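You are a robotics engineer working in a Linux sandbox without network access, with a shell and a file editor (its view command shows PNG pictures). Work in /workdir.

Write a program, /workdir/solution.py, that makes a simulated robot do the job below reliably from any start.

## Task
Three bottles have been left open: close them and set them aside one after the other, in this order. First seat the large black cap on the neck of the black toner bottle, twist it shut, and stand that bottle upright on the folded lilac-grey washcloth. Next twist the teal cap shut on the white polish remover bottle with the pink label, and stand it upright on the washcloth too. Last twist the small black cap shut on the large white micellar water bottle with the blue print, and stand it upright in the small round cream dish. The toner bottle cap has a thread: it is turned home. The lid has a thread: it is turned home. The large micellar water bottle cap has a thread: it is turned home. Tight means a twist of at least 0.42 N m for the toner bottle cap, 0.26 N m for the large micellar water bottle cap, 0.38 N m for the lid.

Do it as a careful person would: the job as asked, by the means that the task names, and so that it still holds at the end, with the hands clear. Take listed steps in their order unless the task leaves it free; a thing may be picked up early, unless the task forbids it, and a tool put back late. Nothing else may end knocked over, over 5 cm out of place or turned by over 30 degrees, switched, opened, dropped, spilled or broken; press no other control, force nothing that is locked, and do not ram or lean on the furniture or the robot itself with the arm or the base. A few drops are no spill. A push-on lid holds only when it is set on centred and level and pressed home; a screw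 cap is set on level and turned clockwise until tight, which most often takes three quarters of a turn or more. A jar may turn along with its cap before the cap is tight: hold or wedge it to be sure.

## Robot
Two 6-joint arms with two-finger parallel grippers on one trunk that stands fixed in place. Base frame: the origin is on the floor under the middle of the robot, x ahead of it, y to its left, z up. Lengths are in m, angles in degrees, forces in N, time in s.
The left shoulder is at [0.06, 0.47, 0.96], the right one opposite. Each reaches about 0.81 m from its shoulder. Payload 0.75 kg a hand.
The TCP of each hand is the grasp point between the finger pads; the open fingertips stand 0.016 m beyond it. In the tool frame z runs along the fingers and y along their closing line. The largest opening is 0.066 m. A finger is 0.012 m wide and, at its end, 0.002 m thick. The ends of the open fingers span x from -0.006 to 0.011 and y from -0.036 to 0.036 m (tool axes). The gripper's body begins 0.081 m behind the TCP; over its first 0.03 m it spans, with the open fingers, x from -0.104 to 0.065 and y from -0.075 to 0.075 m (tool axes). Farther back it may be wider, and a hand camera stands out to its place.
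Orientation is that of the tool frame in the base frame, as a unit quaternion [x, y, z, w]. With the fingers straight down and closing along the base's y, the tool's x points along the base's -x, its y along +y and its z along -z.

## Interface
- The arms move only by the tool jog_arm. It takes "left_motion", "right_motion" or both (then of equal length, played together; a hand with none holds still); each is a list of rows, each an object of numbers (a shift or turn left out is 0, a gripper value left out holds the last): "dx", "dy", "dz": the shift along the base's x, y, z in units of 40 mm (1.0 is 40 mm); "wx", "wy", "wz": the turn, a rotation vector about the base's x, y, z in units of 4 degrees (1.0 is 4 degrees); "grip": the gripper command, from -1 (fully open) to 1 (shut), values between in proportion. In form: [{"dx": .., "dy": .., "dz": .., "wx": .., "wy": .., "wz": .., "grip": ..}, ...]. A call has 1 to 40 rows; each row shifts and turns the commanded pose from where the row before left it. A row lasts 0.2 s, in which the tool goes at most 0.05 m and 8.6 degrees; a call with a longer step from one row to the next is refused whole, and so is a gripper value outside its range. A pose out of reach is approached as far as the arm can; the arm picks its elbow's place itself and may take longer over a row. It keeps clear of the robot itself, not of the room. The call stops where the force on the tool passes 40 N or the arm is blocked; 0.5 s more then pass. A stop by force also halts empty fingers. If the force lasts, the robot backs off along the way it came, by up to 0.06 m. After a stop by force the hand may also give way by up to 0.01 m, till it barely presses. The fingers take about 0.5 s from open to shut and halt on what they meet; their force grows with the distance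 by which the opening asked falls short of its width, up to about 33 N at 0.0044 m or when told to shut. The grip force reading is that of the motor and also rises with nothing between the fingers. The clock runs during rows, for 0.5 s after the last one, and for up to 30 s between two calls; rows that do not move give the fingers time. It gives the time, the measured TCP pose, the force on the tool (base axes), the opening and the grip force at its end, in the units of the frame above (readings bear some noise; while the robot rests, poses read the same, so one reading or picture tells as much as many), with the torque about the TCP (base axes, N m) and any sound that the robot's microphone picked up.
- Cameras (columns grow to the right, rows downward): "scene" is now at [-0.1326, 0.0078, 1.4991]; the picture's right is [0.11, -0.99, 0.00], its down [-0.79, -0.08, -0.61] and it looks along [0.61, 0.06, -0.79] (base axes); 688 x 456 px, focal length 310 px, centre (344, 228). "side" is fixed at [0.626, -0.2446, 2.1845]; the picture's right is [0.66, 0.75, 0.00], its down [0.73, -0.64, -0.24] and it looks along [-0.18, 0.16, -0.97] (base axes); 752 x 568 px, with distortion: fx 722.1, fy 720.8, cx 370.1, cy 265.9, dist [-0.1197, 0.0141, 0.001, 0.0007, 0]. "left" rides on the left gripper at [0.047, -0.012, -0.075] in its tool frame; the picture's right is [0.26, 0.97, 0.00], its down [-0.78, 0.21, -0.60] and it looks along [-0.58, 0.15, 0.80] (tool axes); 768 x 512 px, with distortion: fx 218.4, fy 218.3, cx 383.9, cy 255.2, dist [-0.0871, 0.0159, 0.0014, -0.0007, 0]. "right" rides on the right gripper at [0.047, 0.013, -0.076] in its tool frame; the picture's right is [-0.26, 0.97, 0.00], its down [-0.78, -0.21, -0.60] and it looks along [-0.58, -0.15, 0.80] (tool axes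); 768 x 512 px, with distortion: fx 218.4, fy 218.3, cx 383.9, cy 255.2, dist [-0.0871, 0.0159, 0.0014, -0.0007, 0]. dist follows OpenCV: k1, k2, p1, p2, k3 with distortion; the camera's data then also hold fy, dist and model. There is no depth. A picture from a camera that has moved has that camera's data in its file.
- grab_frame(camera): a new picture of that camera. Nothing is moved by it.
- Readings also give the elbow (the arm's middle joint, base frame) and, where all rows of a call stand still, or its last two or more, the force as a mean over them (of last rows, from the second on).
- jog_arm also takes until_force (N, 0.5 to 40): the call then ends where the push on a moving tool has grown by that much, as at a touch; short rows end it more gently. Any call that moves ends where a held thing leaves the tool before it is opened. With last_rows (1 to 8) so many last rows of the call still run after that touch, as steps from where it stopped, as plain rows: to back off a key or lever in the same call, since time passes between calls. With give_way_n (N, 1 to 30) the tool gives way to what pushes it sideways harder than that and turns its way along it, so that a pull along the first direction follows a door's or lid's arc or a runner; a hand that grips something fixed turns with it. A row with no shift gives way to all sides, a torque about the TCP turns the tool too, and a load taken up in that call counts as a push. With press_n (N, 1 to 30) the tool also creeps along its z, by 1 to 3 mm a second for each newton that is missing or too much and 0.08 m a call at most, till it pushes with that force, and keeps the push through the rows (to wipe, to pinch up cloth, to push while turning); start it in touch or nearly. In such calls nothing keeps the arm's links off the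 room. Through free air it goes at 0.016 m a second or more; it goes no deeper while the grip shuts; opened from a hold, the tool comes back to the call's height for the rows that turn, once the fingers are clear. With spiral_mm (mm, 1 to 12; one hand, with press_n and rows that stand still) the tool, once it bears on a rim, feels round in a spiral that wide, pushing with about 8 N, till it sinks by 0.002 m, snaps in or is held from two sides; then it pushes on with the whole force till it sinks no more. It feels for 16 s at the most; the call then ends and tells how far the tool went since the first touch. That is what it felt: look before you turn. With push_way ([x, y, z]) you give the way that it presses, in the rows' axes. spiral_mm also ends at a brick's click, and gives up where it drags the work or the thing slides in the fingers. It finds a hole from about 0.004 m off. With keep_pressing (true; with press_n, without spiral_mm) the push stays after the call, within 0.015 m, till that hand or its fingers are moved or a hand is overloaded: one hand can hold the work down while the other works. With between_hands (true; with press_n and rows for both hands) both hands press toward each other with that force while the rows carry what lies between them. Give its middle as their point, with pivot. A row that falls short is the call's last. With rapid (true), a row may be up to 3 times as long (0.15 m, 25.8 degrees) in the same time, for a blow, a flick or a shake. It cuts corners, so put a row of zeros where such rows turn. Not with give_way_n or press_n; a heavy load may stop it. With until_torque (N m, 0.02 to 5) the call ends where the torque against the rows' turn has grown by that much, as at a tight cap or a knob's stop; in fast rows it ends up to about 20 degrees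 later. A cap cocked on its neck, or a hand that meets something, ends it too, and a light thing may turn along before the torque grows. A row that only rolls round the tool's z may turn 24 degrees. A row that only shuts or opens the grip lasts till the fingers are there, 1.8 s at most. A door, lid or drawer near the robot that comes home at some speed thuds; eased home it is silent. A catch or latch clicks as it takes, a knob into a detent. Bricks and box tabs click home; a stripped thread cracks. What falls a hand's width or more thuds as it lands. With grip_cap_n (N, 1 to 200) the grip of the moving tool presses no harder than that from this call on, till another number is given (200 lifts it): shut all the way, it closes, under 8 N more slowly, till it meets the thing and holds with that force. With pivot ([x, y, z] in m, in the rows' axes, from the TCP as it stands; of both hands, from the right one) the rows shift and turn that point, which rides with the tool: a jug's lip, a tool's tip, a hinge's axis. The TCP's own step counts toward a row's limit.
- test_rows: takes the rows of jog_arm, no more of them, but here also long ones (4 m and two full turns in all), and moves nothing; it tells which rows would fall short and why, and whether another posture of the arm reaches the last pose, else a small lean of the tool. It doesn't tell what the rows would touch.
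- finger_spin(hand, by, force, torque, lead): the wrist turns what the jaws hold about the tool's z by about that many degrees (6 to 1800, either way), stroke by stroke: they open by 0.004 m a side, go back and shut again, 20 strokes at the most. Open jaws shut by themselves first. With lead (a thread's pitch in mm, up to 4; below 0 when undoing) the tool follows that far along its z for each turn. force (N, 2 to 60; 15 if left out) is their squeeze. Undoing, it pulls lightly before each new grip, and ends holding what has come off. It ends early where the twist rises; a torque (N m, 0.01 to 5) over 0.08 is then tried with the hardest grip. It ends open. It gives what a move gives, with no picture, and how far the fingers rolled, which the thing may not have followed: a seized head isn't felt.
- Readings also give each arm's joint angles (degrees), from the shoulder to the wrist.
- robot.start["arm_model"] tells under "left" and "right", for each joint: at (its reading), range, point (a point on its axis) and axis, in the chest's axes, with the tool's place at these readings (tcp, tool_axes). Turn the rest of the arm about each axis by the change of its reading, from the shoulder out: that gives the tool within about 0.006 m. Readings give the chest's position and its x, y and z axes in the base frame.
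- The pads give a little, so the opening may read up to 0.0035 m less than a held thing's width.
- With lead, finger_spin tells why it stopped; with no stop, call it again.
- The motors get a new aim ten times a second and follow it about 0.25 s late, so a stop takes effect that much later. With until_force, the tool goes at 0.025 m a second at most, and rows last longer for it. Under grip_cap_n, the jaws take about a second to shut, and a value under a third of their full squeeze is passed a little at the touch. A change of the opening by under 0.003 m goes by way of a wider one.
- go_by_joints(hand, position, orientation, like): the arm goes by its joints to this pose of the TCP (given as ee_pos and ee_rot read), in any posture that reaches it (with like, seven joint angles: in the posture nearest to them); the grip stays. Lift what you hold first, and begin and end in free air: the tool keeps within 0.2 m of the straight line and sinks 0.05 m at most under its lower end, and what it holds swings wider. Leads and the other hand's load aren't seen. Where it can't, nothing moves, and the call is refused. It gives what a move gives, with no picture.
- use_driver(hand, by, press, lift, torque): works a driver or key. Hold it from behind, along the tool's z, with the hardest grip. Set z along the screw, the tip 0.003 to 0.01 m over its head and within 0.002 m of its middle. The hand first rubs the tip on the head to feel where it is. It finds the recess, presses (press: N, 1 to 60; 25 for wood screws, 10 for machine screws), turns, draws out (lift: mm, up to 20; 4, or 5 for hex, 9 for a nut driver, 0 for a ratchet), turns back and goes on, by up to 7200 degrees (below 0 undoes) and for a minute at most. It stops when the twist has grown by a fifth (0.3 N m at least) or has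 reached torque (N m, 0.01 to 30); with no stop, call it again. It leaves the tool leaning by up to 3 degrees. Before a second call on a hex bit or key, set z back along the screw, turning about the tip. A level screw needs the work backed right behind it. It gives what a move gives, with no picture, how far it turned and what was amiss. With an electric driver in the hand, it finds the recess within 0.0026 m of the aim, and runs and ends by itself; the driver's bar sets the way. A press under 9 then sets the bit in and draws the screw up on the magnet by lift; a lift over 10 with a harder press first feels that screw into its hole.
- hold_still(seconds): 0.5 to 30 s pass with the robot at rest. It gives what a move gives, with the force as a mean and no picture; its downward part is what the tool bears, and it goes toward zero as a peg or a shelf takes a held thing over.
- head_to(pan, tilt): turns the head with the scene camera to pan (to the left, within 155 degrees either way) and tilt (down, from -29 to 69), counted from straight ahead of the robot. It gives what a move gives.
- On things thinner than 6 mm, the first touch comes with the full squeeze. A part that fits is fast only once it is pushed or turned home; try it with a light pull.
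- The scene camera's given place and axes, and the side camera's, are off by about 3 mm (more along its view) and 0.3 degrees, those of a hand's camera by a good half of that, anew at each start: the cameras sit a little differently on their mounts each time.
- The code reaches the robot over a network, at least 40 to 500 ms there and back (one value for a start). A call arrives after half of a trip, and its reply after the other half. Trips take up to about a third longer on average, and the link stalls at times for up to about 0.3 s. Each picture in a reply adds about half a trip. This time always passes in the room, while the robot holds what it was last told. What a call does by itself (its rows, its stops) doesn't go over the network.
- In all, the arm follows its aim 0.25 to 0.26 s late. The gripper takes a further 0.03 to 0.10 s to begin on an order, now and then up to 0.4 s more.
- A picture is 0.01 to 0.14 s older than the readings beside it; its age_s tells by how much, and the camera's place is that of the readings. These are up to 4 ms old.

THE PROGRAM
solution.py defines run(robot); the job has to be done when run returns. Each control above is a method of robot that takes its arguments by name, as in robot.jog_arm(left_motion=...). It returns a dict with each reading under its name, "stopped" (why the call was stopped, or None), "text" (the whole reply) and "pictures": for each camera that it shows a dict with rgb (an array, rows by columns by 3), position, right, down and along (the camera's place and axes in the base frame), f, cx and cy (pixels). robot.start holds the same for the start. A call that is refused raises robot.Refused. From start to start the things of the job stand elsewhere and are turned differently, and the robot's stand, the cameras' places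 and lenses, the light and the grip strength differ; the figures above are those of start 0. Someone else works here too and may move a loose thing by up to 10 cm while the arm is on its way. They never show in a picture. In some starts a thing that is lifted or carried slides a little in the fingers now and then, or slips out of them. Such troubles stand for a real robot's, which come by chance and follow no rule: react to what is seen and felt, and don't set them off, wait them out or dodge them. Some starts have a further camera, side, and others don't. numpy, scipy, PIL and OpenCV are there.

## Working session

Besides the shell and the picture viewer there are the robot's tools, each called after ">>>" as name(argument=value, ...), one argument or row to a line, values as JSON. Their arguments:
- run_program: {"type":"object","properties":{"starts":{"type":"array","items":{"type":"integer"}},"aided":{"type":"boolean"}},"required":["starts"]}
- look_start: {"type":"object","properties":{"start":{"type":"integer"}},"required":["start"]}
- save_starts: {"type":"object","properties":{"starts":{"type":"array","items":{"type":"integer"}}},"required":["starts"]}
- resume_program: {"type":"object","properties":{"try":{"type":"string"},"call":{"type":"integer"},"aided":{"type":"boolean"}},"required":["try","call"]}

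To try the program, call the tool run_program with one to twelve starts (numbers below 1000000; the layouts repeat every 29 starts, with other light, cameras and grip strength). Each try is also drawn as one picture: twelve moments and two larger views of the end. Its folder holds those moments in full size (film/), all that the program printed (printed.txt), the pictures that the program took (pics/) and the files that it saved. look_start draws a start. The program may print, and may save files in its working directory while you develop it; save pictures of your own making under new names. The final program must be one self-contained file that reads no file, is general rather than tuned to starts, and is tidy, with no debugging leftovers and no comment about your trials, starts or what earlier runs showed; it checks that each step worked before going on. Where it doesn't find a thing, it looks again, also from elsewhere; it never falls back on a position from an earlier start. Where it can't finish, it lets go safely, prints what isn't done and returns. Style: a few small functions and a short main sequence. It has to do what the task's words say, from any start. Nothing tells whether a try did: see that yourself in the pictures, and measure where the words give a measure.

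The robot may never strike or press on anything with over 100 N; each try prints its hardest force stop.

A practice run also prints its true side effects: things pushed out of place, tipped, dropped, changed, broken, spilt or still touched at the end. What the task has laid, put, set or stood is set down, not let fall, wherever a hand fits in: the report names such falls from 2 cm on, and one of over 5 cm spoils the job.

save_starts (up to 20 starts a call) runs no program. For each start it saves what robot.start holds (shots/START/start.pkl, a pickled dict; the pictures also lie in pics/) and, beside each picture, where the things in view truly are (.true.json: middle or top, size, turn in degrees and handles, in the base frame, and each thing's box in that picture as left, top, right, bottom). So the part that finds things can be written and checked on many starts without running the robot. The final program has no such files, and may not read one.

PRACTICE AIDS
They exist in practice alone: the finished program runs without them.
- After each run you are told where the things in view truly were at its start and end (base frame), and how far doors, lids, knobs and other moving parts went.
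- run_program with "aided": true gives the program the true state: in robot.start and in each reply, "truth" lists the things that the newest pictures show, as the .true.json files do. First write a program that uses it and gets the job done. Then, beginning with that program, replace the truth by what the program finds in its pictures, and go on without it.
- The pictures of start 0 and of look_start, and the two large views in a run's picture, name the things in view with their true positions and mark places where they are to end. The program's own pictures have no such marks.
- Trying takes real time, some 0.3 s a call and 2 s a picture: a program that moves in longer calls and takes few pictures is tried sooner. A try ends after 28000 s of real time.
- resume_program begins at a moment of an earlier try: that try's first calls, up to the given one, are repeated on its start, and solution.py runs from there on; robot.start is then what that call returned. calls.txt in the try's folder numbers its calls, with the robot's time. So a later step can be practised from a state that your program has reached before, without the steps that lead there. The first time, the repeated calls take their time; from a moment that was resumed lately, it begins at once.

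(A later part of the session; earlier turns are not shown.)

```bash
cd /workdir && cat build.sh && wc -l src/*.py dev/debug.py && cat src/10_head.py src/20_thing.py src/30_view.py
```

```text
cd /workdir; cat src/*.py > lib.py; cat src/*.py dev/debug.py > solution.py; python3 -c "import lib"
  102 src/10_head.py
   93 src/20_thing.py
  133 src/30_view.py
   80 src/35_find.py
  228 src/40_arm.py
  156 src/50_world.py
  104 src/60_plan.py
  215 src/70_steps.py
   80 dev/debug.py
 1191 total
"""Close three bottles and set them aside.

The right hand works from above: it brings each bottle within reach of both arms and puts its cap on.
The left hand works from the side: it holds the bottle against the twist and carries it to its place.
All the things are round, so they are found by fitting their outlines to the pictures. The same fit
keeps track of how far each hand truly is from where its motors say.
"""
import copy

import cv2
import numpy as np
from scipy.spatial.transform import Rotation

X, Y, Z = np.eye(3)
DEG = np.pi / 180

# Bottle, cap, twist, and the spot where the bottle ends: so far along the washcloth from its middle, or the dish.
JOB = (("toner bottle", "large black cap", 0.42, 0.07),
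       ("polish remover bottle", "teal cap", 0.38, -0.01),
       ("micellar water bottle", "small black cap", 0.26, "dish"))
ROUNDS = 8

COUNTER_HEIGHT, COUNTER_THICKNESS = 0.82, 0.02
SINK_MIDDLE, SINK_RADII = np.array([0.275, 0.402]), np.array([0.165, 0.252])  # from the counter's corner
CLOTH_SIZE, CLOTH_THICKNESS = np.array([0.28, 0.138]), 0.009
DISH_FLOOR = 0.005
HOME_DEPTH = 0.0135  # how far a tight cap reaches down over the neck

# In mm: the side profile as (radius, height), the radius of the opening in the top, the height of a grip
# from above, and rings (colour, radius, height) on which the thing shows a colour.
THINGS = {
    "toner bottle": dict(
        profile=[(20, 0), (22, 3), (22, 128), (20.3, 132), (9.2, 143), (9.2, 156)], bore=7.8, grip=117,
        marks=[("black", 14, 12), ("black", 14, 70), ("black", 14, 120)]),
    "dish": dict(
        profile=[(32.5, 0), (39.5, 4), (40.5, 25), (43, 33)], bore=38.8, grip=0, marks=[("cream", 28, 25)]),
    "teal cap": dict(profile=[(13.7, 0), (13, 17), (12.5, 18)], bore=0, grip=19.5, marks=[("teal", 7, 12)]),
    "large black cap": dict(profile=[(19.8, 0), (19.6, 39), (19, 40)], bore=0, grip=34, marks=[("black", 11, 4)]),
    "small black cap": dict(profile=[(12.8, 0), (12.6, 16.8), (12, 17.8)], bore=0, grip=19.5, marks=[("black", 7, 2)]),
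    "micellar water bottle": dict(
        profile=[(25, 0), (27, 3), (27, 102), (25.5, 105), (9.2, 121), (9.2, 134)], bore=7.7, grip=93,
        marks=[("bluish", 16, 35), ("white", 17, 103), ("dim", 3, 134)]),
    "polish remover bottle": dict(
        profile=[(21, 0), (24, 4), (24, 91), (21.3, 96.7), (11, 113.5), (11, 126)], bore=0, grip=83, mouth=133,
        marks=[("reddish", 14, 40), ("white", 15, 93), ("dim", 5, 126)]),
}
STANDING = np.array([0.01, 0.01, 1e-4, 1e-3, 1e-3])  # how unsure the pose of a thing on the counter is
GOOD_MATCH, PLAIN_TO_SEE = 0.45, 0.28
UNSEEN = 0.35  # how much of any colour a hidden pixel is taken to show

SHOULDER = {"left": np.array([0.06, 0.47, 0.96]), "right": np.array([0.06, -0.47, 0.96])}
JOINT_SIGN = {"left": np.array([-1, 1, 1, -1, 1, -1]), "right": np.ones(6)}
JOINT_AXES = (Z, Y, Y, Z, Y, Z)
HAND_LENGTH, WRIST_REACH, FULL_OPENING = 0.1997, 0.593, 0.066
LINKS = (0 * Z, 0.05955 * X + 0.3 * Z, 0.3 * Z, 0 * Z, 0 * Z, HAND_LENGTH * Z)
FINGER_OUTLINE = np.array([[17.8, 54.8, -30], [9.2, 32.8, 16], [-1.2, 32.6, 16], [-17.4, 37.1, -30]]) / 1000
# How far a joint's command runs ahead of the joint while its angle grows or shrinks.
LEAD_GROWING = np.array([0.14, -0.25, 0.0, 0.12, 0.15, 0.18]) * DEG
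LEAD_SHRINKING = np.array([-0.14, -2.38, -0.72, -0.12, -0.3, -0.18]) * DEG
WRIST_FRICTION, TWIST_MARGIN, LIGHT_PUSH = 0.1, 0.12, 4
SIDE_LEAN = 80 * DEG
ROLL_LIMIT = 168 * DEG
PARKED = {"left": np.array([0.5, 0.47, 1.02]), "right": np.array([0.25, -0.35, 1.1])}
# Rounds of places from which the right hand looks: along the counter's two edges, and the roll in degrees.
VIEWPOINTS = (((0.08, 0.11, -10), (0.19, 0.11, -20), (0.3, 0.11, -30)), ((0.3, 0.06, 60), (0.17, 0.2, -20), (0.05, 0.2, -90)))
ENOUGH_ROOM, AMPLE_ROOM = 0.008, 0.018
TRAVEL_HEIGHT, SIDE_TRAVEL_HEIGHT = COUNTER_HEIGHT + 0.22, COUNTER_HEIGHT + 0.115


class Trouble(Exception):
    """A step did not work."""


def turn(vector):
    return Rotation.from_rotvec(vector).as_matrix()


def length(vectors):
    return np.linalg.norm(vectors, axis=-1)


def unit(vectors):
    return vectors / (length(vectors)[..., None] + 1e-12)


def ring(radius, count):
    angles = np.linspace(0, 2 * np.pi, count, endpoint=False)
    return radius * np.c_[np.cos(angles), np.sin(angles), 0 * angles]


def grid(xs, ys, zs=(0,)):
    return np.stack(np.meshgrid(xs, ys, zs), -1).reshape(-1, 3)


def filled(corners):
    """Points all over the convex body with these corners."""
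    return np.linspace(corners[:, None], corners[None], 9).reshape(-1, 3)


MOUNT_SHIFTS = grid(*[np.linspace(-0.005, 0.005, 21)] * 3)


class Thing:
    """A solid of revolution. Its pose is the middle of its foot and its tilt about x and y."""

    def __init__(self, name):
        kind = THINGS[name]
        self.name, self.marks, self.bore, self.grip_height = name, kind["marks"], kind["bore"] / 1000, kind["grip"] / 1000
        self.radii, self.heights = np.array(kind["profile"]).T / 1000
        self.radius, self.height = self.radii.max(), self.heights[-1]
        self.mouth = kind.get("mouth", 1000 * self.height) / 1000
        self.pose, self.closed = np.zeros(5), False

    def put(self, foot, axis=Z):
        self.pose[:] = *foot, *(unit(np.cross(Z, axis)) * np.arccos(np.clip(axis[2], -1, 1)))[:2]

    def moved(self, foot):
        """A copy that stands upright at foot."""
        twin = copy.copy(self)
        twin.pose = np.r_[foot, 0, 0]
        return twin

    def wear(self, cap):
        """Make the tight cap a part of this bottle."""
        edge = self.mouth - HOME_DEPTH
        heights = np.r_[self.heights[self.heights < edge - 0.001], edge - 0.0001]
        self.radii = np.r_[np.interp(heights, self.heights, self.radii), cap.radii]
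        self.heights, self.height = np.r_[heights, edge + cap.heights], edge + cap.height
        self.marks = self.marks[:2] + [(colour, radius, 1000 * edge + height) for colour, radius, height in cap.marks]
        self.bore, self.closed = 0, True

    @property
    def foot(self):
        return self.pose[:3].copy()

    @property
    def axes(self):
        return turn([*self.pose[3:], 0])

    @property
    def axis(self):
        return self.axes[:, 2]

    def at(self, height):
        return self.foot + height * self.axis

    def rings(self, grow=0):
        """Points round each corner of the profile."""
        return np.vstack([ring(radius + grow, 10) + self.at(height) for radius, height in zip(self.radii, self.heights)])

    def outline(self, eye, step=0.002):
        """Points and tangents of the silhouette and of the top rim, as seen from eye."""
        eye = (eye - self.foot) @ self.axes
        radii, heights = np.r_[0, self.radii, 0], np.r_[0, self.heights, self.height]
        rise, spread = np.diff(heights), np.diff(radii)
        facing = -spread * (eye[2] - heights[:-1]) - rise * radii[:-1]
        points, tangents = [], []
        for i in range(1, len(radii) - 1):
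            around = ring(1, max(40, int(2 * np.pi * radii[i] / step)))
            below, above = (rise[k] * (around @ eye) + facing[k] > 0 for k in (i - 1, i))
            around = around[below | above if i == len(radii) - 2 else below != above]
            points.append(around * radii[i] + heights[i] * Z)
            tangents.append(np.cross(Z, around))
            limit = rise[i] * length(eye[:2])
            if abs(facing[i]) < limit:
                for angle in np.arctan2(eye[1], eye[0]) + np.array([1, -1]) * np.arccos(-facing[i] / limit):
                    out = np.array([np.cos(angle), np.sin(angle), 0])
                    slope = spread[i] * out + rise[i] * Z
                    count = max(1, int(rise[i] / step))
                    points.append(radii[i] * out + heights[i] * Z + np.outer((np.arange(count) + 0.5) / count, slope))
                    tangents.append(np.tile(unit(slope), (count, 1)))
        if self.bore and eye[2] > self.height:
            around = ring(1, max(40, int(2 * np.pi * self.bore / step)))
            points.append(around * self.bore + self.height * Z)
            tangents.append(np.cross(Z, around))
        return np.vstack(points) @ self.axes.T + self.foot, np.vstack(tangents) @ self.axes.T

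    def hides(self, points, eye, grow):
        """Which of the points lie behind this thing."""
        start = (points - self.foot) @ self.axes
        ray = (eye - points) @ self.axes + 1e-9
        nearest = -(start[:, :2] * ray[:, :2]).sum(1) / (ray[:, :2] ** 2).sum(1)
        along = np.c_[nearest, (self.heights - start[:, 2:]) / ray[:, 2:]]
        probe = start[:, None] + along[..., None] * ray[:, None]
        inside = length(probe[..., :2]) < np.interp(probe[..., 2], self.heights, self.radii) + grow
        inside &= np.abs(probe[..., 2] - self.height / 2) < self.height / 2 + 1e-6
        return (inside & (along > 0.003) & (along < 1)).any(1)

    def distance(self, points):
        """About how far the points are from this thing as it stands upright."""
        aside, above = length(points[..., :2] - self.pose[:2]), points[..., 2] - self.pose[2]
        radius = np.interp(above - 0.005, self.heights[1:], self.radii[1:])
        return np.maximum(aside - radius, above - self.height)


class View:
    """A picture with its camera."""

    def __init__(self, picture, camera):
        self.camera, self.image = camera, picture["rgb"].astype(np.float32)
        self.given = (np.array(picture["position"], float),
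                      Rotation.from_matrix(np.c_[picture["right"], picture["down"], picture["along"]]).as_matrix())
        self.eye, self.axes = self.given
        self.focal = np.array([picture["f"], picture.get("fy", picture["f"])])
        self.centre = np.array([picture["cx"], picture["cy"]]) - 0.5
        self.dist = np.array(picture.get("dist", np.zeros(5)), float)
        self.free = np.ones(self.image.shape[:2], np.uint8)
        smooth = cv2.GaussianBlur(self.image, (0, 0), 1.0)
        gx, gy = cv2.Sobel(smooth, cv2.CV_32F, 1, 0) / 8, cv2.Sobel(smooth, cv2.CV_32F, 0, 1) / 8
        xx, yy, xy = (gx * gx).sum(2), (gy * gy).sum(2), (gx * gy).sum(2)
        self.directions = np.dstack([xx - yy, 2 * xy]) / (xx + yy + 100)[..., None]

    def project(self, points):
        seen = (points - self.eye) @ self.axes
        x, y = (seen[..., k] / np.maximum(seen[..., 2], 1e-3) for k in (0, 1))
        k1, k2, p1, p2, k3 = self.dist
        r2 = x * x + y * y
        gain = 1 + r2 * (k1 + r2 * (k2 + r2 * k3))
        u = x * gain + 2 * p1 * x * y + p2 * (r2 + 2 * x * x)
        v = y * gain + 2 * p2 * x * y + p1 * (r2 + 2 * y * y)
        return np.clip(np.stack([u, v], -1) * self.focal + self.centre, -5000, 5000)

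    def cover(self, corners):
        """Mark what lies behind a convex body as hidden."""
        points = filled(corners)
        points = points[(points - self.eye) @ self.axes[:, 2] > 0.005]
        if len(points):
            cv2.fillConvexPoly(self.free, cv2.convexHull(self.project(points).astype(np.int32)), 0)

    def hide(self, arms):
        """Mark what lies behind these arms as hidden, and nothing else."""
        self.free[:] = 1
        for arm in arms:
            for part in arm.parts(self.camera):
                self.cover(part)

    def at(self, image, points):
        return sample(image, self.project(points))

    def contour(self, thing, others=()):
        """The visible outline: points, their pixels, normals and weights, and the share that is visible."""
        points, tangents = thing.outline(self.eye)
        shown = (self.at(self.free, points) > 0) & ~thing.hides(points, self.eye, -0.0003)
        for other in others:
            if other.name != thing.name:
                shown &= ~other.hides(points, self.eye, 0.001)
        points = points[shown]
        pixels = self.project(points)
        step = self.project(points + 0.001 * tangents[shown]) - pixels
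        return points, pixels, unit(step)[:, ::-1] * [-1, 1], np.minimum(1, length(step)), shown.mean()

    def edges(self, pixels, normals, reach):
        """How far along each normal the nearest clear edge lies, and how clear it is (0 to 1)."""
        steps = np.arange(-reach - 1, reach + 1.1, 0.5)
        across = np.linspace(-1.4, 1.4, 5)[:, None] * (normals[:, ::-1] * [1, -1])[:, None, None]
        strip = sample(self.image, pixels[:, None, None] + steps[:, None, None] * normals[:, None, None] + across)
        strip = strip.mean(2)
        change, steps = length(strip[:, 2:] - strip[:, :-2]), steps[2:-2]
        before, here, after = change[:, :-2], change[:, 1:-1], change[:, 2:]
        peaks = here * ((here >= before) & (here >= after))
        best = np.arange(len(pixels)), np.argmax(np.sqrt(peaks) * np.exp(-0.5 * (steps / reach) ** 2), 1)
        fine = 0.25 * (before - after)[best] / np.minimum((before - 2 * here + after)[best], -1e-6)
        return steps[best[1]] + np.clip(fine, -0.25, 0.25), np.minimum(1, peaks[best] / 50)

    def measure(self, thing, others, reach):
        """For the visible outline: pixel offsets to the edges, their change with a twist of the
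        thing about the origin, the edges' clarity and the points' weights."""
        points, pixels, normals, weights, _ = self.contour(thing, others)
        if not len(points):
            return np.zeros(0), np.zeros((0, 6)), np.zeros(0), np.zeros(0)
        offsets, clarity = self.edges(pixels, normals, reach)
        slope = np.stack([((self.project(points + 1e-4 * e) - pixels) * normals).sum(1) / 1e-4 for e in (X, Y, Z)], 1)
        return offsets, np.c_[slope, np.cross(points, slope)], clarity, weights

    def match(self, thing, others=()):
        """The share of the visible outline that lies on edges of its own direction."""
        points, pixels, normals, weights, _ = self.contour(thing, others)
        if not len(points):
            return 0
        field = sample(self.edge_field(1.0), pixels)
        aligned = (field * doubled(normals)).sum(1) > 0.01 + 0.6 * length(field)
        return np.average(aligned & (np.abs(self.edges(pixels, normals, 3)[0]) < 1.2), weights=weights)

    def edge_field(self, blur):
        """Edge directions (as doubled angles) of about unit size, spread over a few pixels."""
        return cv2.GaussianBlur(self.directions * self.free[..., None], (0, 0), blur)

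    def agreement(self, field, places, normals, weights):
        """How well an outline fits the edge field at each of many places."""
        return (self.at(field, places) * doubled(normals)).sum(2) @ weights / (weights.sum() + 1e-9)


def doubled(normals):
    return np.c_[normals[:, 0] ** 2 - normals[:, 1] ** 2, 2 * normals[:, 0] * normals[:, 1]]


def sample(image, pixels):
    table = np.asarray(pixels, np.float32).reshape(len(pixels), -1, 2)
    return cv2.remap(image, table, None, cv2.INTER_LINEAR).reshape(pixels.shape[:-1] + image.shape[2:])


def twist_about(point):
    """The matrix that turns a shift and turn about point into one about the origin."""
    matrix = np.eye(6)
    matrix[:3, 3:] = np.cross(point, np.eye(3)).T
    return matrix


def robust_step(slopes, offsets, weights, prior, drift, reach):
    """One least-squares step that discounts stray edges. Returns the step and the information after it."""
    step = np.zeros(len(drift))
    for scale in np.maximum(0.5, reach / np.array([1, 2, 4, 4])):
        trust = 0.3 * weights / (1 + ((offsets - slopes @ step) / scale) ** 2) ** 2
        information = slopes.T @ (slopes * trust[:, None]) + prior
        step = np.linalg.solve(information, slopes.T @ (trust * offsets) - prior @ drift)
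    return step, information


def fit(view, thing, spread, others=(), reaches=(6, 4, 3, 2, 2)):
    """Move one thing onto its outline in a view whose camera is taken as known."""
    first, prior = thing.pose.copy(), np.diag(np.array(spread) ** -2.0)
    for reach in reaches:
        offsets, slopes, clarity, weights = view.measure(thing, others, reach)
        slopes = slopes @ twist_about(thing.foot)[:, :5]
        thing.pose += robust_step(slopes, offsets, weights * clarity, prior, thing.pose - first, reach)[0]
    return view.match(thing, others)
```

```bash
cd /workdir && cat src/35_find.py src/40_arm.py
```

```text
class Counter:
    """The counter top, found by its corner: it is light against the dark cupboard below."""

    def __init__(self, view):
        light = np.log(cv2.GaussianBlur(view.image[..., 2], (0, 0), 1) + 10)
        steps = np.linspace(0.01, 0.3, 20)
        inner, outer = (np.r_[grid([side], steps), grid(steps, [side])] - COUNTER_THICKNESS * Z for side in (0.005, -0.005))
        corners = grid(np.arange(0.1, 0.45, 0.004), np.arange(-0.3, 0.15, 0.004), [COUNTER_HEIGHT])
        found = []
        for axes in turn(np.outer(np.arange(-55, -34, 2) * DEG, Z)):
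            inside, outside = (corners[:, None] + points @ axes.T for points in (inner, outer))
            seen = view.at(view.free, inside) * view.at(view.free, outside)
            score = (np.clip(view.at(light, inside) - view.at(light, outside), -1, 1.5) * seen).mean(1)
            found.append((score.max(), corners[score.argmax()], axes))
        score, self.corner, self.axes = max(found, key=lambda item: item[0])
        if score < 0.4:
            raise Trouble("the counter was not found")

    def margin(self, points):
        """How far the points are from the counter's edges and from the sink."""
        flat = ((points - self.corner) @ self.axes)[..., :2]
        return np.minimum(flat.min(-1), (length((flat - SINK_MIDDLE) / SINK_RADII) - 1) * SINK_RADII.mean())

    def places(self, step, margin):
        """Places on the near side of the sink."""
        flat = grid(np.arange(0, 0.5, step), np.arange(0, 0.4, step))
        places = flat[flat[:, :2].min(1) < 0.22] @ self.axes.T + self.corner
        return places[self.margin(places) > margin]


def colour_maps(view, counter):
    """How strongly (0 to 1) each pixel shows each colour, with the counter taken as grey."""
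    places = counter.places(0.01, 0.01)
    grey = np.median(view.at(view.image, places)[view.at(view.free, places) > 0], 0)
    red, green, blue = np.log((cv2.GaussianBlur(view.image, (0, 0), 0.8) + 3) / (grey + 3)).transpose(2, 0, 1)
    light = (red + green + blue) / 3
    pale = light > -0.6
    lilac = np.clip(pale * (np.minimum(red, blue) - green) / 0.035, 0, 1)
    maps = {"black": -light / 0.9, "dim": 0.4 - light / 0.4, "white": 0.1 + light / 0.3 - 0.5 * lilac,
            "teal": (green - red) / 0.15, "cream": pale * (red - blue) / 0.15, "lilac": lilac,
            "bluish": pale * (0.6 + (blue - red) / 0.08), "reddish": pale * (0.6 + (red - blue) / 0.08)}
    return {name: np.where(view.free, np.clip(value, 0, 1), UNSEEN).astype(np.float32) for name, value in maps.items()}


def find_cloth(view, counter):
    """The washcloth's middle and the direction of its long side."""
    lilac = colour_maps(view, counter)["lilac"]
    middles = grid(np.arange(-0.03, 0.2, 0.005), np.arange(0.2, 0.6, 0.005), [CLOTH_THICKNESS])
    middles = middles @ counter.axes.T + counter.corner
    sheet = grid(*(np.arange(0.005, size, 0.01) - size / 2 for size in CLOTH_SIZE))
    found = []
    for axes in counter.axes @ turn(np.outer(np.arange(60, 121, 5) * DEG, Z)):
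        score = view.at(lilac, middles[:, None] + sheet @ axes.T).mean(1)
        found.append((score.max(), middles[score.argmax()], axes[:, 0]))
    score, middle, along = max(found, key=lambda item: item[0])
    if score < UNSEEN + 0.1:
        raise Trouble("the washcloth was not found")
    return middle, along


def search(views, counter, thing, others):
    """Look all over the counter for a thing. Returns how like it the best place is, and that place."""
    steps, places = np.arange(-0.0135, 0.015, 0.003), counter.places(0.03, -0.015)
    shifts = grid(steps, steps) @ counter.axes.T
    feet, scores = places[:, None] + shifts, np.zeros((len(places), len(shifts)))
    for view in copy.deepcopy(views):
        for other in others:
            view.cover(other.rings(0.003))
        field, colours = view.edge_field(1.0), colour_maps(view, counter)
        for i, place in enumerate(places):
            points, _, normals, weights, shown = view.contour(thing.moved(place))
            if shown > 0.3:
                score = view.agreement(field, shifts[:, None] + points[::2], normals[::2], weights[::2]) * shown
                for colour, radius, height in thing.marks:
                    score *= view.at(colours[colour], feet[i, :, None] + (ring(radius, 10) + height * Z) / 1000).mean(1)
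                scores[i] += score / len(views)
    scores *= counter.margin(feet) > 0
    return scores.max(), feet.reshape(-1, 3)[scores.argmax()]


def chain(side, angles):
    """TCP, tool axes and Jacobian of an arm."""
    point, axes, pivots = SHOULDER[side], np.eye(3), []
    for angle, axis, link in zip(angles, JOINT_AXES, LINKS):
        pivots.append((point, axes @ axis))
        axes = axes @ turn(axis * angle)
        point = point + axes @ link
    return point, axes, np.array([np.r_[np.cross(axis, point - at), axis] for at, axis in pivots]).T


def finger_parts(opening):
    """The fingers as convex parts in tool axes."""
    cuts = [grid(xs, (-0.001, thick), [z]) + Y * opening / 2 for xs, thick, z in (
        ((-0.006, 0.011), 0.003, 0.017), ((-0.014, 0.019), 0.022, -0.03),
        ((-0.02, 0.021), 0.044, -0.05), ((-0.03, 0.021), 0.044, -0.08))]
    return [np.vstack(cuts[i:i + 2]) * [1, sign, 1] for i in range(3) for sign in (1, -1)]


def hand_parts(side, opening):
    """The fingers, their rail, the hand's camera and the motor with its bracket."""
    return finger_parts(opening) + [
        grid((-0.033, 0.024), (-0.077, 0.077), (-0.11, -0.081)),
        grid((0.02, 0.065), (-0.03, 0.005) if side == "left" else (-0.005, 0.03), (-0.1, -0.062)),
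        grid((-0.112, 0.025), (-0.03, 0.03), (-0.17, -0.095))]


class Arm:
    """One arm. Its poses are the true ones: the readings corrected by the joint errors seen so far.

    The hand's attitude is given by lean (outward from straight down) and roll (about the fingers).
    """

    def __init__(self, robot, side, joint_error):
        self.robot, self.side = robot, side
        self.joint_error, self.mount_error = joint_error, np.zeros(3)
        self.mount_evidence = -(length(MOUNT_SHIFTS) / 0.012) ** 2
        self.read(robot.start)
        self.lean, self.busy_with = 0, None
        self.lead = (LEAD_GROWING + LEAD_SHRINKING) / 2
        self.command = self.angles + self.lead

    def read(self, reply):
        self.angles = np.delete(reply[self.side + "_joint angles"], 2) * DEG * JOINT_SIGN[self.side]
        tcp, _, jacobian = chain(self.side, self.angles)
        self.angles[:3] += np.linalg.solve(jacobian[:3, :3], reply[self.side + "_ee_pos"] - tcp)
        self.opening, self.elbow = reply[self.side + "_opening"], reply[self.side + "_elbow"]
        self.twist = reply[self.side + "_torque"][2]
        return reply

    @property
    def tcp(self):
        return chain(self.side, self.angles + self.joint_error)[0]

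    @property
    def axes(self):
        return chain(self.side, self.angles + self.joint_error)[1]

    @property
    def roll(self):
        return 0 if self.side == "left" and self.lean else self.angles[5]

    def parts(self, camera):
        """The convex parts of the arm that a camera may see."""
        if camera == self.side:
            return [part @ self.axes.T + self.tcp for part in finger_parts(self.opening)]
        joints = SHOULDER[self.side], self.elbow, self.tcp - HAND_LENGTH * self.axes[:, 2]
        knobs = [grid(*[(-0.04, 0.04)] * 3) + joint for joint in joints]
        hand = [part @ self.axes.T + self.tcp for part in hand_parts(self.side, self.opening)]
        return hand + [np.vstack(knobs[:2]), np.vstack(knobs[1:])]

    def find_mount(self, view):
        """Learn how far the hand's camera is off its given place, by where it sees the dark open fingers."""
        grey, shifts = view.image.mean(2), MOUNT_SHIFTS[:, None] - self.mount_error
        for sign in (1, -1):
            corners = FINGER_OUTLINE * [1, sign, 1]
            for start, end in zip(corners, corners[1:]):
                pixels = view.project((np.linspace(start, end, 12)[1:-1] - shifts) @ self.axes.T + self.tcp)
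                outward = 0.7 * unit(np.gradient(pixels, axis=1))[..., ::-1] * [-1, 1]
                contrast = sample(grey, pixels + outward) - sample(grey, pixels - outward)
                self.mount_evidence += np.sqrt(np.abs(contrast) / 60).mean(1)
        self.mount_error = MOUNT_SHIFTS[np.argmax(self.mount_evidence)]

    def correct(self, view):
        """Put the hand's camera where it truly is. Returns its twist per change of the joint errors."""
        read_tcp, read_axes, _ = chain(self.side, self.angles)
        tcp, axes, jacobian = chain(self.side, self.angles + self.joint_error)
        change = axes @ read_axes.T
        view.eye = tcp + change @ (view.given[0] - read_tcp) + axes @ self.mount_error
        view.axes = change @ view.given[1]
        return twist_about(tcp) @ jacobian

    def least_lean(self, tcps):
        """How far the hand has to lean to reach these points."""
        way = tcps - SHOULDER[self.side]
        far = length(way)
        stretch = (far ** 2 + HAND_LENGTH ** 2 - WRIST_REACH ** 2) / (2 * far * HAND_LENGTH)
        return np.where(stretch < 1, np.arcsin(way[..., 2] / far) + np.arcsin(np.clip(stretch, -1, 1)), np.pi)

    def swept(self, tcps, lean, roll, opening):
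        """Points all over the hand for each of these places of the TCP."""
        points = np.vstack([filled(part) for part in hand_parts(self.side, opening)])
        points = points[np.unique(np.round(points / 0.015) @ [1, 100, 10000], return_index=True)[1]]
        way = tcps - SHOULDER[self.side]
        angles = np.arctan2(way[:, 1], way[:, 0]), np.pi - np.maximum(lean, self.least_lean(tcps)), np.ones(len(way)) * roll
        return tcps[:, None] + points @ Rotation.from_euler("ZYZ", np.transpose(angles)).inv().as_matrix()

    def outward(self, point):
        return unit((point - SHOULDER[self.side]) * [1, 1, 0])

    def way_out(self, tcp):
        """The points by which the open hand draws back from there: the right one upward, the left one sideways."""
        if self.side == "right":
            return np.array([[*tcp[:2], TRAVEL_HEIGHT]])
        distance = length((tcp - SHOULDER[self.side])[:2])
        near, far = (SHOULDER[self.side] + reach * self.outward(tcp) for reach in (max(0.46, distance - 0.06), 0.46))
        return np.array([[*near[:2], tcp[2]], [*near[:2], SIDE_TRAVEL_HEIGHT], [*far[:2], SIDE_TRAVEL_HEIGHT]])

    def way_in(self, thing):
        """The points by which the open hand comes to grip a thing.
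        The left hand holds a bottle as high as the right one leaves room for."""
        if self.side == "right":
            return np.array([*self.way_out(thing.foot), thing.at(thing.height + 0.032), thing.at(thing.grip_height)])
        tcp = thing.at(thing.mouth - 0.058)
        return np.array([*self.way_out(tcp)[::-1], tcp])

    def solve(self, tcp, lean, roll, angles):
        """The joint angles for a pose, starting from angles near them."""
        lean = max(lean, self.least_lean(tcp))
        up = np.array([-np.sin(lean) * np.cos(roll), np.sin(lean) * np.sin(roll), -np.cos(lean)])
        joint, angle = (5, roll) if self.side == "right" else (3, 0)
        angles, moving = angles.copy(), np.arange(6) != joint
        angles[joint] = angle
        for _ in range(30):
            point, axes, jacobian = chain(self.side, angles + self.joint_error)
            miss = np.r_[tcp - point, np.cross(axes @ up, Z)[:2]]
            if length(miss) < 1e-5:
                return angles
            step = np.linalg.solve(jacobian[:5, moving], miss)
            angles[moving] += step * min(1, 0.3 / np.abs(step).max())
            angles[2] = max(angles[2], 20 * DEG)
        raise Trouble(f"the {self.side} hand cannot reach {np.round(tcp, 3)}")

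    def jog(self, rows, **options):
        """Play rows. A call without options is meant to run to its end."""
        reply = self.read(self.robot.jog_arm(**{self.side + "_motion": rows}, **options))
        if reply["stopped"] or "out of reach" in reply["text"]:
            self.command = self.angles
            if not options:
                raise Trouble(reply["stopped"] or f"the {self.side} hand is at the end of its reach")

    def send(self, commands, **options):
        """Run through commanded joint angles."""
        rows = []
        for command in commands:
            (tcp, axes, _), (new_tcp, new_axes, _) = chain(self.side, self.command), chain(self.side, command)
            row = np.r_[(new_tcp - tcp) / 0.04, Rotation.from_matrix(new_axes @ axes.T).as_rotvec() / (4 * DEG)]
            parts = int(max(length(row[:3]) / 1.2, length(row[3:]) / 2.13)) + 1
            rows += [dict(zip(("dx", "dy", "dz", "wx", "wy", "wz"), (row / parts).tolist()))] * parts
            self.command = command
        for first in range(0, len(rows), 40):
            self.jog(rows[first:first + 40], **options)

    def follow(self, path):
        """Run through joint angles, with each command ahead of its joint by what friction holds back.
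        What is still missing at the end is made up in the next move."""
        commands = []
        for angles, change in zip(path, np.diff([self.angles, *path], axis=0) * len(path)):
            self.lead = np.select([change > 0.04 * DEG, change < -0.04 * DEG], [LEAD_GROWING, LEAD_SHRINKING], self.lead)
            commands.append(angles + self.lead)
        self.send(commands)
        self.lead = np.clip(self.command - self.angles, LEAD_SHRINKING, LEAD_GROWING)
        self.command = self.angles + self.lead

    def spin(self, angle, **options):
        """Roll the wrist alone."""
        count = min(40, int(abs(angle) / (8 * DEG)) + 1)
        self.send(np.linspace(self.command, self.command + np.eye(6)[5] * angle, count + 1)[1:], **options)

    def move(self, tcp, lean=None, roll=None, step=0.02):
        """Go there in a straight line."""
        start = np.r_[self.tcp, self.lean, self.roll]
        goal = np.r_[tcp, self.lean if lean is None else lean, self.roll if roll is None else roll]
        count = int(max(length((goal - start)[:3]) / step, length((goal - start)[3:]) / (7 * DEG))) + 1
        path = [self.angles]
        for pose in np.linspace(start, goal, count + 1)[1:]:
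            path.append(self.solve(pose[:3], *pose[3:], path[-1]))
        self.lean = goal[3]
        self.follow(path[1:])

    def settle(self, tcp):
        """Go there, and repeat short moves until the TCP rests within a millimetre."""
        for _ in range(5):
            if length((tcp - self.tcp) * [1, 1, 0.6]) < 0.001:
                break
            self.move(tcp, step=0.008)

    def park(self):
        self.move(PARKED[self.side], SIDE_LEAN * (self.side == "left"), 0, step=0.04)

    def press(self, **options):
        """Sink until the hand bears on something with a light push."""
        self.jog([{}] * 12, press_n=LIGHT_PUSH, push_way=[0, 0, -1], **options)

    def relax(self):
        """Stop pushing."""
        self.lead = (LEAD_GROWING + LEAD_SHRINKING) / 2
        self.follow([self.angles] * 2)

    def turn_sideways(self, tcp):
        """Change to the posture in which the hand points outward."""
        self.lean = SIDE_LEAN
        self.command = self.solve(tcp, self.lean, self.roll, np.array([0, 0.3, 2, 0, -0.4, 0])) + self.lead
        tcp, axes, _ = chain(self.side, self.command)
        like = np.insert(self.command * JOINT_SIGN[self.side] / DEG, 2, 0)
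        self.read(self.robot.go_by_joints(
            hand=self.side, position=tcp.tolist(), orientation=Rotation.from_matrix(axes).as_quat().tolist(), like=like.tolist()))

    def grip(self, *openings):
        self.jog([{"grip": float(np.clip(1 - 2 * opening / FULL_OPENING, -1, 1))} for opening in openings] + [{}])

    def holds(self):
        return -0.008 < self.opening - 2 * self.busy_with.radius < 0.002

    def check_grip(self):
        if not self.holds():
            raise Trouble(f"the {self.side} hand does not hold the {self.busy_with.name}")
```

```bash
cd /workdir && cat src/50_world.py src/60_plan.py
```

```text
class World:
    """What is known of the things, the arms' errors and the head camera's error, with its covariance."""

    def __init__(self, robot):
        self.robot = robot
        self.slots = {"right": slice(0, 6), "left": slice(6, 12), "scene": slice(12, 18)}
        self.slots.update({name: slice(18 + 5 * i, 23 + 5 * i) for i, name in enumerate(THINGS)})
        arm_spread = np.array([1, 1, 1.5, 2.5, 2.5, 3]) * DEG
        spread = np.r_[arm_spread, arm_spread, [0.003] * 3, [0.3 * DEG] * 3, np.tile(STANDING, len(THINGS))]
        self.state, self.covariance = np.zeros(len(spread)), np.diag(spread ** 2)
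        self.arms = {side: Arm(robot, side, self.state[self.slots[side]]) for side in SHOULDER}
        self.left, self.right = self.arms["left"], self.arms["right"]
        self.things = {name: Thing(name) for name in THINGS}
        for name, thing in self.things.items():
            thing.pose = self.state[self.slots[name]]
        self.known, self.riding, self.counter = [], {}, None

    def note(self, thing, foot, spread=STANDING, axis=Z):
        """Start a thing afresh at a place."""
        slot = self.slots[thing.name]
        thing.put(foot, axis)
        self.covariance[slot, :] = self.covariance[:, slot] = 0
        self.covariance[slot, slot] = np.diag(np.array(spread) ** 2)
        self.forget(thing)
        self.known.append(thing)

    def forget(self, thing):
        self.riding.pop(thing, None)
        if thing in self.known:
            self.known.remove(thing)

    def loosen(self, name, spread):
        index = self.slots[name].start + np.arange(len(spread))
        self.covariance[index, index] += np.array(spread) ** 2

    def correct(self, view):
        if view.camera in self.arms:
            return self.arms[view.camera].correct(view)
        error = self.state[self.slots["scene"]]
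        view.eye, view.axes = view.given[0] + error[:3], turn(error[3:]) @ view.given[1]
        return twist_about(view.eye)

    def picture(self, camera):
        view = View(self.robot.grab_frame(camera=camera)["pictures"][camera], camera)
        self.correct(view)
        if camera in self.arms and self.arms[camera].opening > FULL_OPENING - 0.001:
            self.arms[camera].find_mount(view)
            self.correct(view)
        view.hide(self.arms.values())
        return view

    def attach(self, arm, thing):
        """From now on the thing rides with the hand."""
        self.forget(thing)
        self.riding[thing] = arm, (thing.foot - arm.tcp) @ arm.axes, thing.axis @ arm.axes

    def carried(self):
        """The things that ride with a hand, at their present places."""
        for thing, (arm, foot, axis) in self.riding.items():
            thing.put(arm.tcp + arm.axes @ foot, arm.axes @ axis)
        return list(self.riding)

    def find_turn(self, view, span=8):
        """Search for the turn of the hand about its fingertips that lays all outlines on their edges."""
        arm = self.arms[view.camera]
        contours = [view.contour(thing, self.known) for thing in self.known]
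        points, normals, weights = (np.concatenate([c[k] for c in contours])[::3] for k in (0, 2, 3))
        steps = np.arange(-span, span + 1) * DEG
        turns = grid(steps, steps, steps)
        places = np.einsum("kij,nj->kni", turn(turns), points - arm.tcp) + arm.tcp
        best = turns[np.argmax(view.agreement(view.edge_field(1.5), places, normals, weights))]
        jacobian = chain(arm.side, arm.angles + arm.joint_error)[2]
        return np.linalg.solve(jacobian.T @ jacobian + 1e-4 * np.eye(6), jacobian.T @ np.r_[0, 0, 0, -best])

    def update(self, view):
        """Fit the camera and the known things to a picture together. Returns those that fit."""
        if view.camera in self.arms:
            self.loosen(view.camera, np.array([0.06, 0.06, 0.08, 0.15, 0.15, 0.15]) * DEG)
        for thing in self.known:
            self.loosen(thing.name, [0.0003] * 2)
        others = self.known + self.carried()
        before, prior = self.state.copy(), np.linalg.inv(self.covariance)
        first = view.camera in self.arms and not self.arms[view.camera].joint_error.any()
        guess = self.find_turn(view) if first else 0
        used = [thing for thing in self.known if view.contour(thing, others)[4] > 0.2]
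        matches = {}
        while used:
            if first:
                self.arms[view.camera].joint_error += guess
            for reach in (8, 6, 4, 3, 2, 2) if view.camera in self.arms else (3, 2, 2):
                motion, blocks = self.correct(view), []
                for thing in used:
                    offsets, slopes, clarity, weights = view.measure(thing, others, reach)
                    rows = np.zeros((len(offsets), len(before)))
                    rows[:, self.slots[view.camera]] = -slopes @ motion
                    rows[:, self.slots[thing.name]] = slopes @ twist_about(thing.foot)[:, :5]
                    blocks.append((rows, offsets, weights * clarity))
                step, information = robust_step(*map(np.concatenate, zip(*blocks)), prior, self.state - before, reach)
                self.state += step
            self.correct(view)
            matches.update({thing: view.match(thing, others) for thing in used})
            worst = min(used, key=matches.get)
            if matches[worst] > GOOD_MATCH:
                self.covariance = np.linalg.inv(information)
                break
            used.remove(worst)
            self.state[:] = before
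        self.correct(view)
        self.matches = matches
        return set(used)

    def look(self, *cameras):
        """Take pictures and learn from them. Returns the things that are seen where they should be."""
        return {thing for camera in cameras for thing in self.update(self.picture(camera))}

    def confirm(self, thing, *cameras):
        if not any(thing in self.look(camera) for camera in cameras):
            raise Trouble(f"the {thing.name} is not where it was")

    def inspect(self, thing, camera):
        """Measure how a carried thing sits in the fingers. Tells whether it was seen."""
        view, arm = self.picture(camera), self.riding[thing][0]
        self.update(view)
        view.hide([arm])
        others, expected, found = self.known + self.carried(), thing.pose.copy(), []
        for slide in grid((0, -0.004, 0.004), [0]) @ arm.axes.T - grid([0], [0], (0, 0.005, 0.01))[:, None]:
          for shift in slide:
            thing.pose[:] = expected + [*shift, 0, 0]
            match = fit(view, thing, [0.0015] * 3 + [3 * DEG] * 2, others)
            found.append((match - 20 * length(thing.foot - expected[:3]), match, thing.pose.copy()))
        _, match, thing.pose[:] = max(found, key=lambda item: item[0])
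        if match > GOOD_MATCH:
            self.attach(arm, thing)
        self.carried()
        return match > GOOD_MATCH

    def missing(self):
        return [thing for thing in self.things.values() if thing not in self.known and thing not in self.riding]

    def besides(self, *things):
        return [thing for thing in self.known if thing not in things]

    def join(self, bottle, cap):
        self.forget(self.things.pop(cap.name))
        bottle.wear(cap)

    def find(self, views, least):
        """Search the views for the missing things. A find counts if its outline fits in the best view of it."""
        for thing in self.missing():
            likeness, foot = search(views, self.counter, thing, self.known)
            twin = thing.moved(foot)
            view = max(views, key=lambda view: view.contour(twin, self.known)[3].sum())
            if likeness > least and fit(view, twin, STANDING, self.known) > GOOD_MATCH:
                self.note(thing, twin.foot)


def room(points, things):
    """How near each set of points comes to the things."""
    return np.min([thing.distance(points).min(-1) for thing in things] + [np.full(points.shape[:-2], AMPLE_ROOM)], 0)


def along(corners, count):
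    return np.concatenate([np.linspace(a, b, count) for a, b in zip(corners, corners[1:])])


def top_grip(arm, thing, others, held_lean=None):
    """The room that the best grip from above leaves, with its lean and roll."""
    way = arm.way_in(thing)
    least = arm.least_lean(way[1])
    options = [(0, roll) for roll in sorted(np.arange(-150, 151, 15) * DEG, key=abs) if least < 0]
    options += [(lean, 0) for lean in np.array([12, 24, 36]) * DEG if lean > least]
    best = (-1, 0, 0)
    for lean, roll in (option for option in options if held_lean in (None, option[0])):
        left = room(arm.swept(along(way, 3), lean, roll, FULL_OPENING), others).min()
        if left > best[0] + 0.001 + 0.02 * (lean - best[1]):
            best = (left, lean, roll)
        if left >= AMPLE_ROOM:
            break
    return best


def side_room(arm, bottle, others):
    """The room that the grip from the side leaves."""
    way = arm.way_in(bottle)
    if arm.least_lean(way[-1]) > SIDE_LEAN - 20 * DEG:
        return -1
    return room(arm.swept(along(way, 5), SIDE_LEAN, 0, FULL_OPENING), others).min()


def best_place(world, thing, room_at):
    """Where a thing should stand: where it does if there is enough room, else the roomiest place near it."""
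    best = room_at(thing) if thing in world.known else -1, thing.foot
    if best[0] > ENOUGH_ROOM:
        return thing.foot
    for place in sorted(world.counter.places(0.01, thing.radius + 0.015), key=lambda place: length(place - thing.foot)):
        moved = thing.moved(place)
        left = room(moved.rings(), world.besides(thing))
        if left > best[0] + 0.001:
            left = min(left, room_at(moved))
        if left > best[0] + 0.001:
            best = left, place
        if left >= AMPLE_ROOM:
            break
    if best[0] < 0:
        raise Trouble(f"there is no room for the {thing.name}")
    return best[1]


def pick_place(world, cap):
    """Where the cap can be picked up with the fingers straight down."""
    return best_place(world, cap, lambda moved: top_grip(world.right, moved, world.besides(cap), 0)[0])


def work_place(world, bottle, cap=None):
    """Where the left hand can hold the bottle, and the right one can fetch its cap and twist it on."""
    right, others = world.right, world.besides(bottle, cap)
    lean = top_grip(right, bottle, world.besides(bottle))[1]

    def room_at(moved):
        top = moved.at(moved.mouth + 0.02)
        if cap and right.least_lean(top + cap.grip_height * Z) > 0:
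            return -1
        rooms = [side_room(world.left, moved, others)]
        if cap:
            rooms.append(room(np.r_[ring(0.04, 20) + top - 0.03 * Z, ring(0.08, 40) + top + 0.03 * Z], others))
            rooms.append(top_grip(right, cap, others + [moved], 0)[0])
        if moved is not bottle:
            rooms.append(top_grip(right, moved, world.besides(bottle), lean)[0])
        return min(rooms)

    return best_place(world, bottle, room_at)


def free_place(world, arm):
    """Where the hand can set down what it holds."""
    world.carried()
    if arm is world.left:
        return best_place(world, arm.busy_with, lambda moved: side_room(arm, moved, world.known))
    return best_place(world, arm.busy_with, lambda moved: top_grip(arm, moved, world.known, arm.lean)[0])


def route(world, arm, goal, roll):
    """TCP points by which the held thing gets over goal: low, short, above the counter and clear of the things."""
    world.carried()
    thing = arm.busy_with
    grip, best, height = arm.tcp - thing.foot, (np.inf, None), thing.foot[2] - COUNTER_HEIGHT
    for lift in (0.032, 0.052) if height < 0.07 else (0.185,):
        for via in [(thing.foot + goal) / 2, *world.counter.places(0.03, 0)]:
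            corners = np.array([[*point[:2], COUNTER_HEIGHT + lift] for point in (thing.foot, via, goal)])
            feet = along(corners, 12)
            cost = length(np.diff(corners, axis=0)).sum() + 4 * lift - 2 * min(world.counter.margin(feet).min(), 0.03)
            if cost < best[0]:
                hand = arm.swept(feet + grip, arm.lean, np.linspace(arm.roll, roll, len(feet)), arm.opening)
                rooms = np.minimum(room(hand, world.known), room(feet[:, None] + thing.rings() - thing.foot, world.known))
                cost += 1000 * ((AMPLE_ROOM - rooms) ** 2).sum()
            if cost < best[0]:
                best = cost, corners + grip
    return best[1]
```

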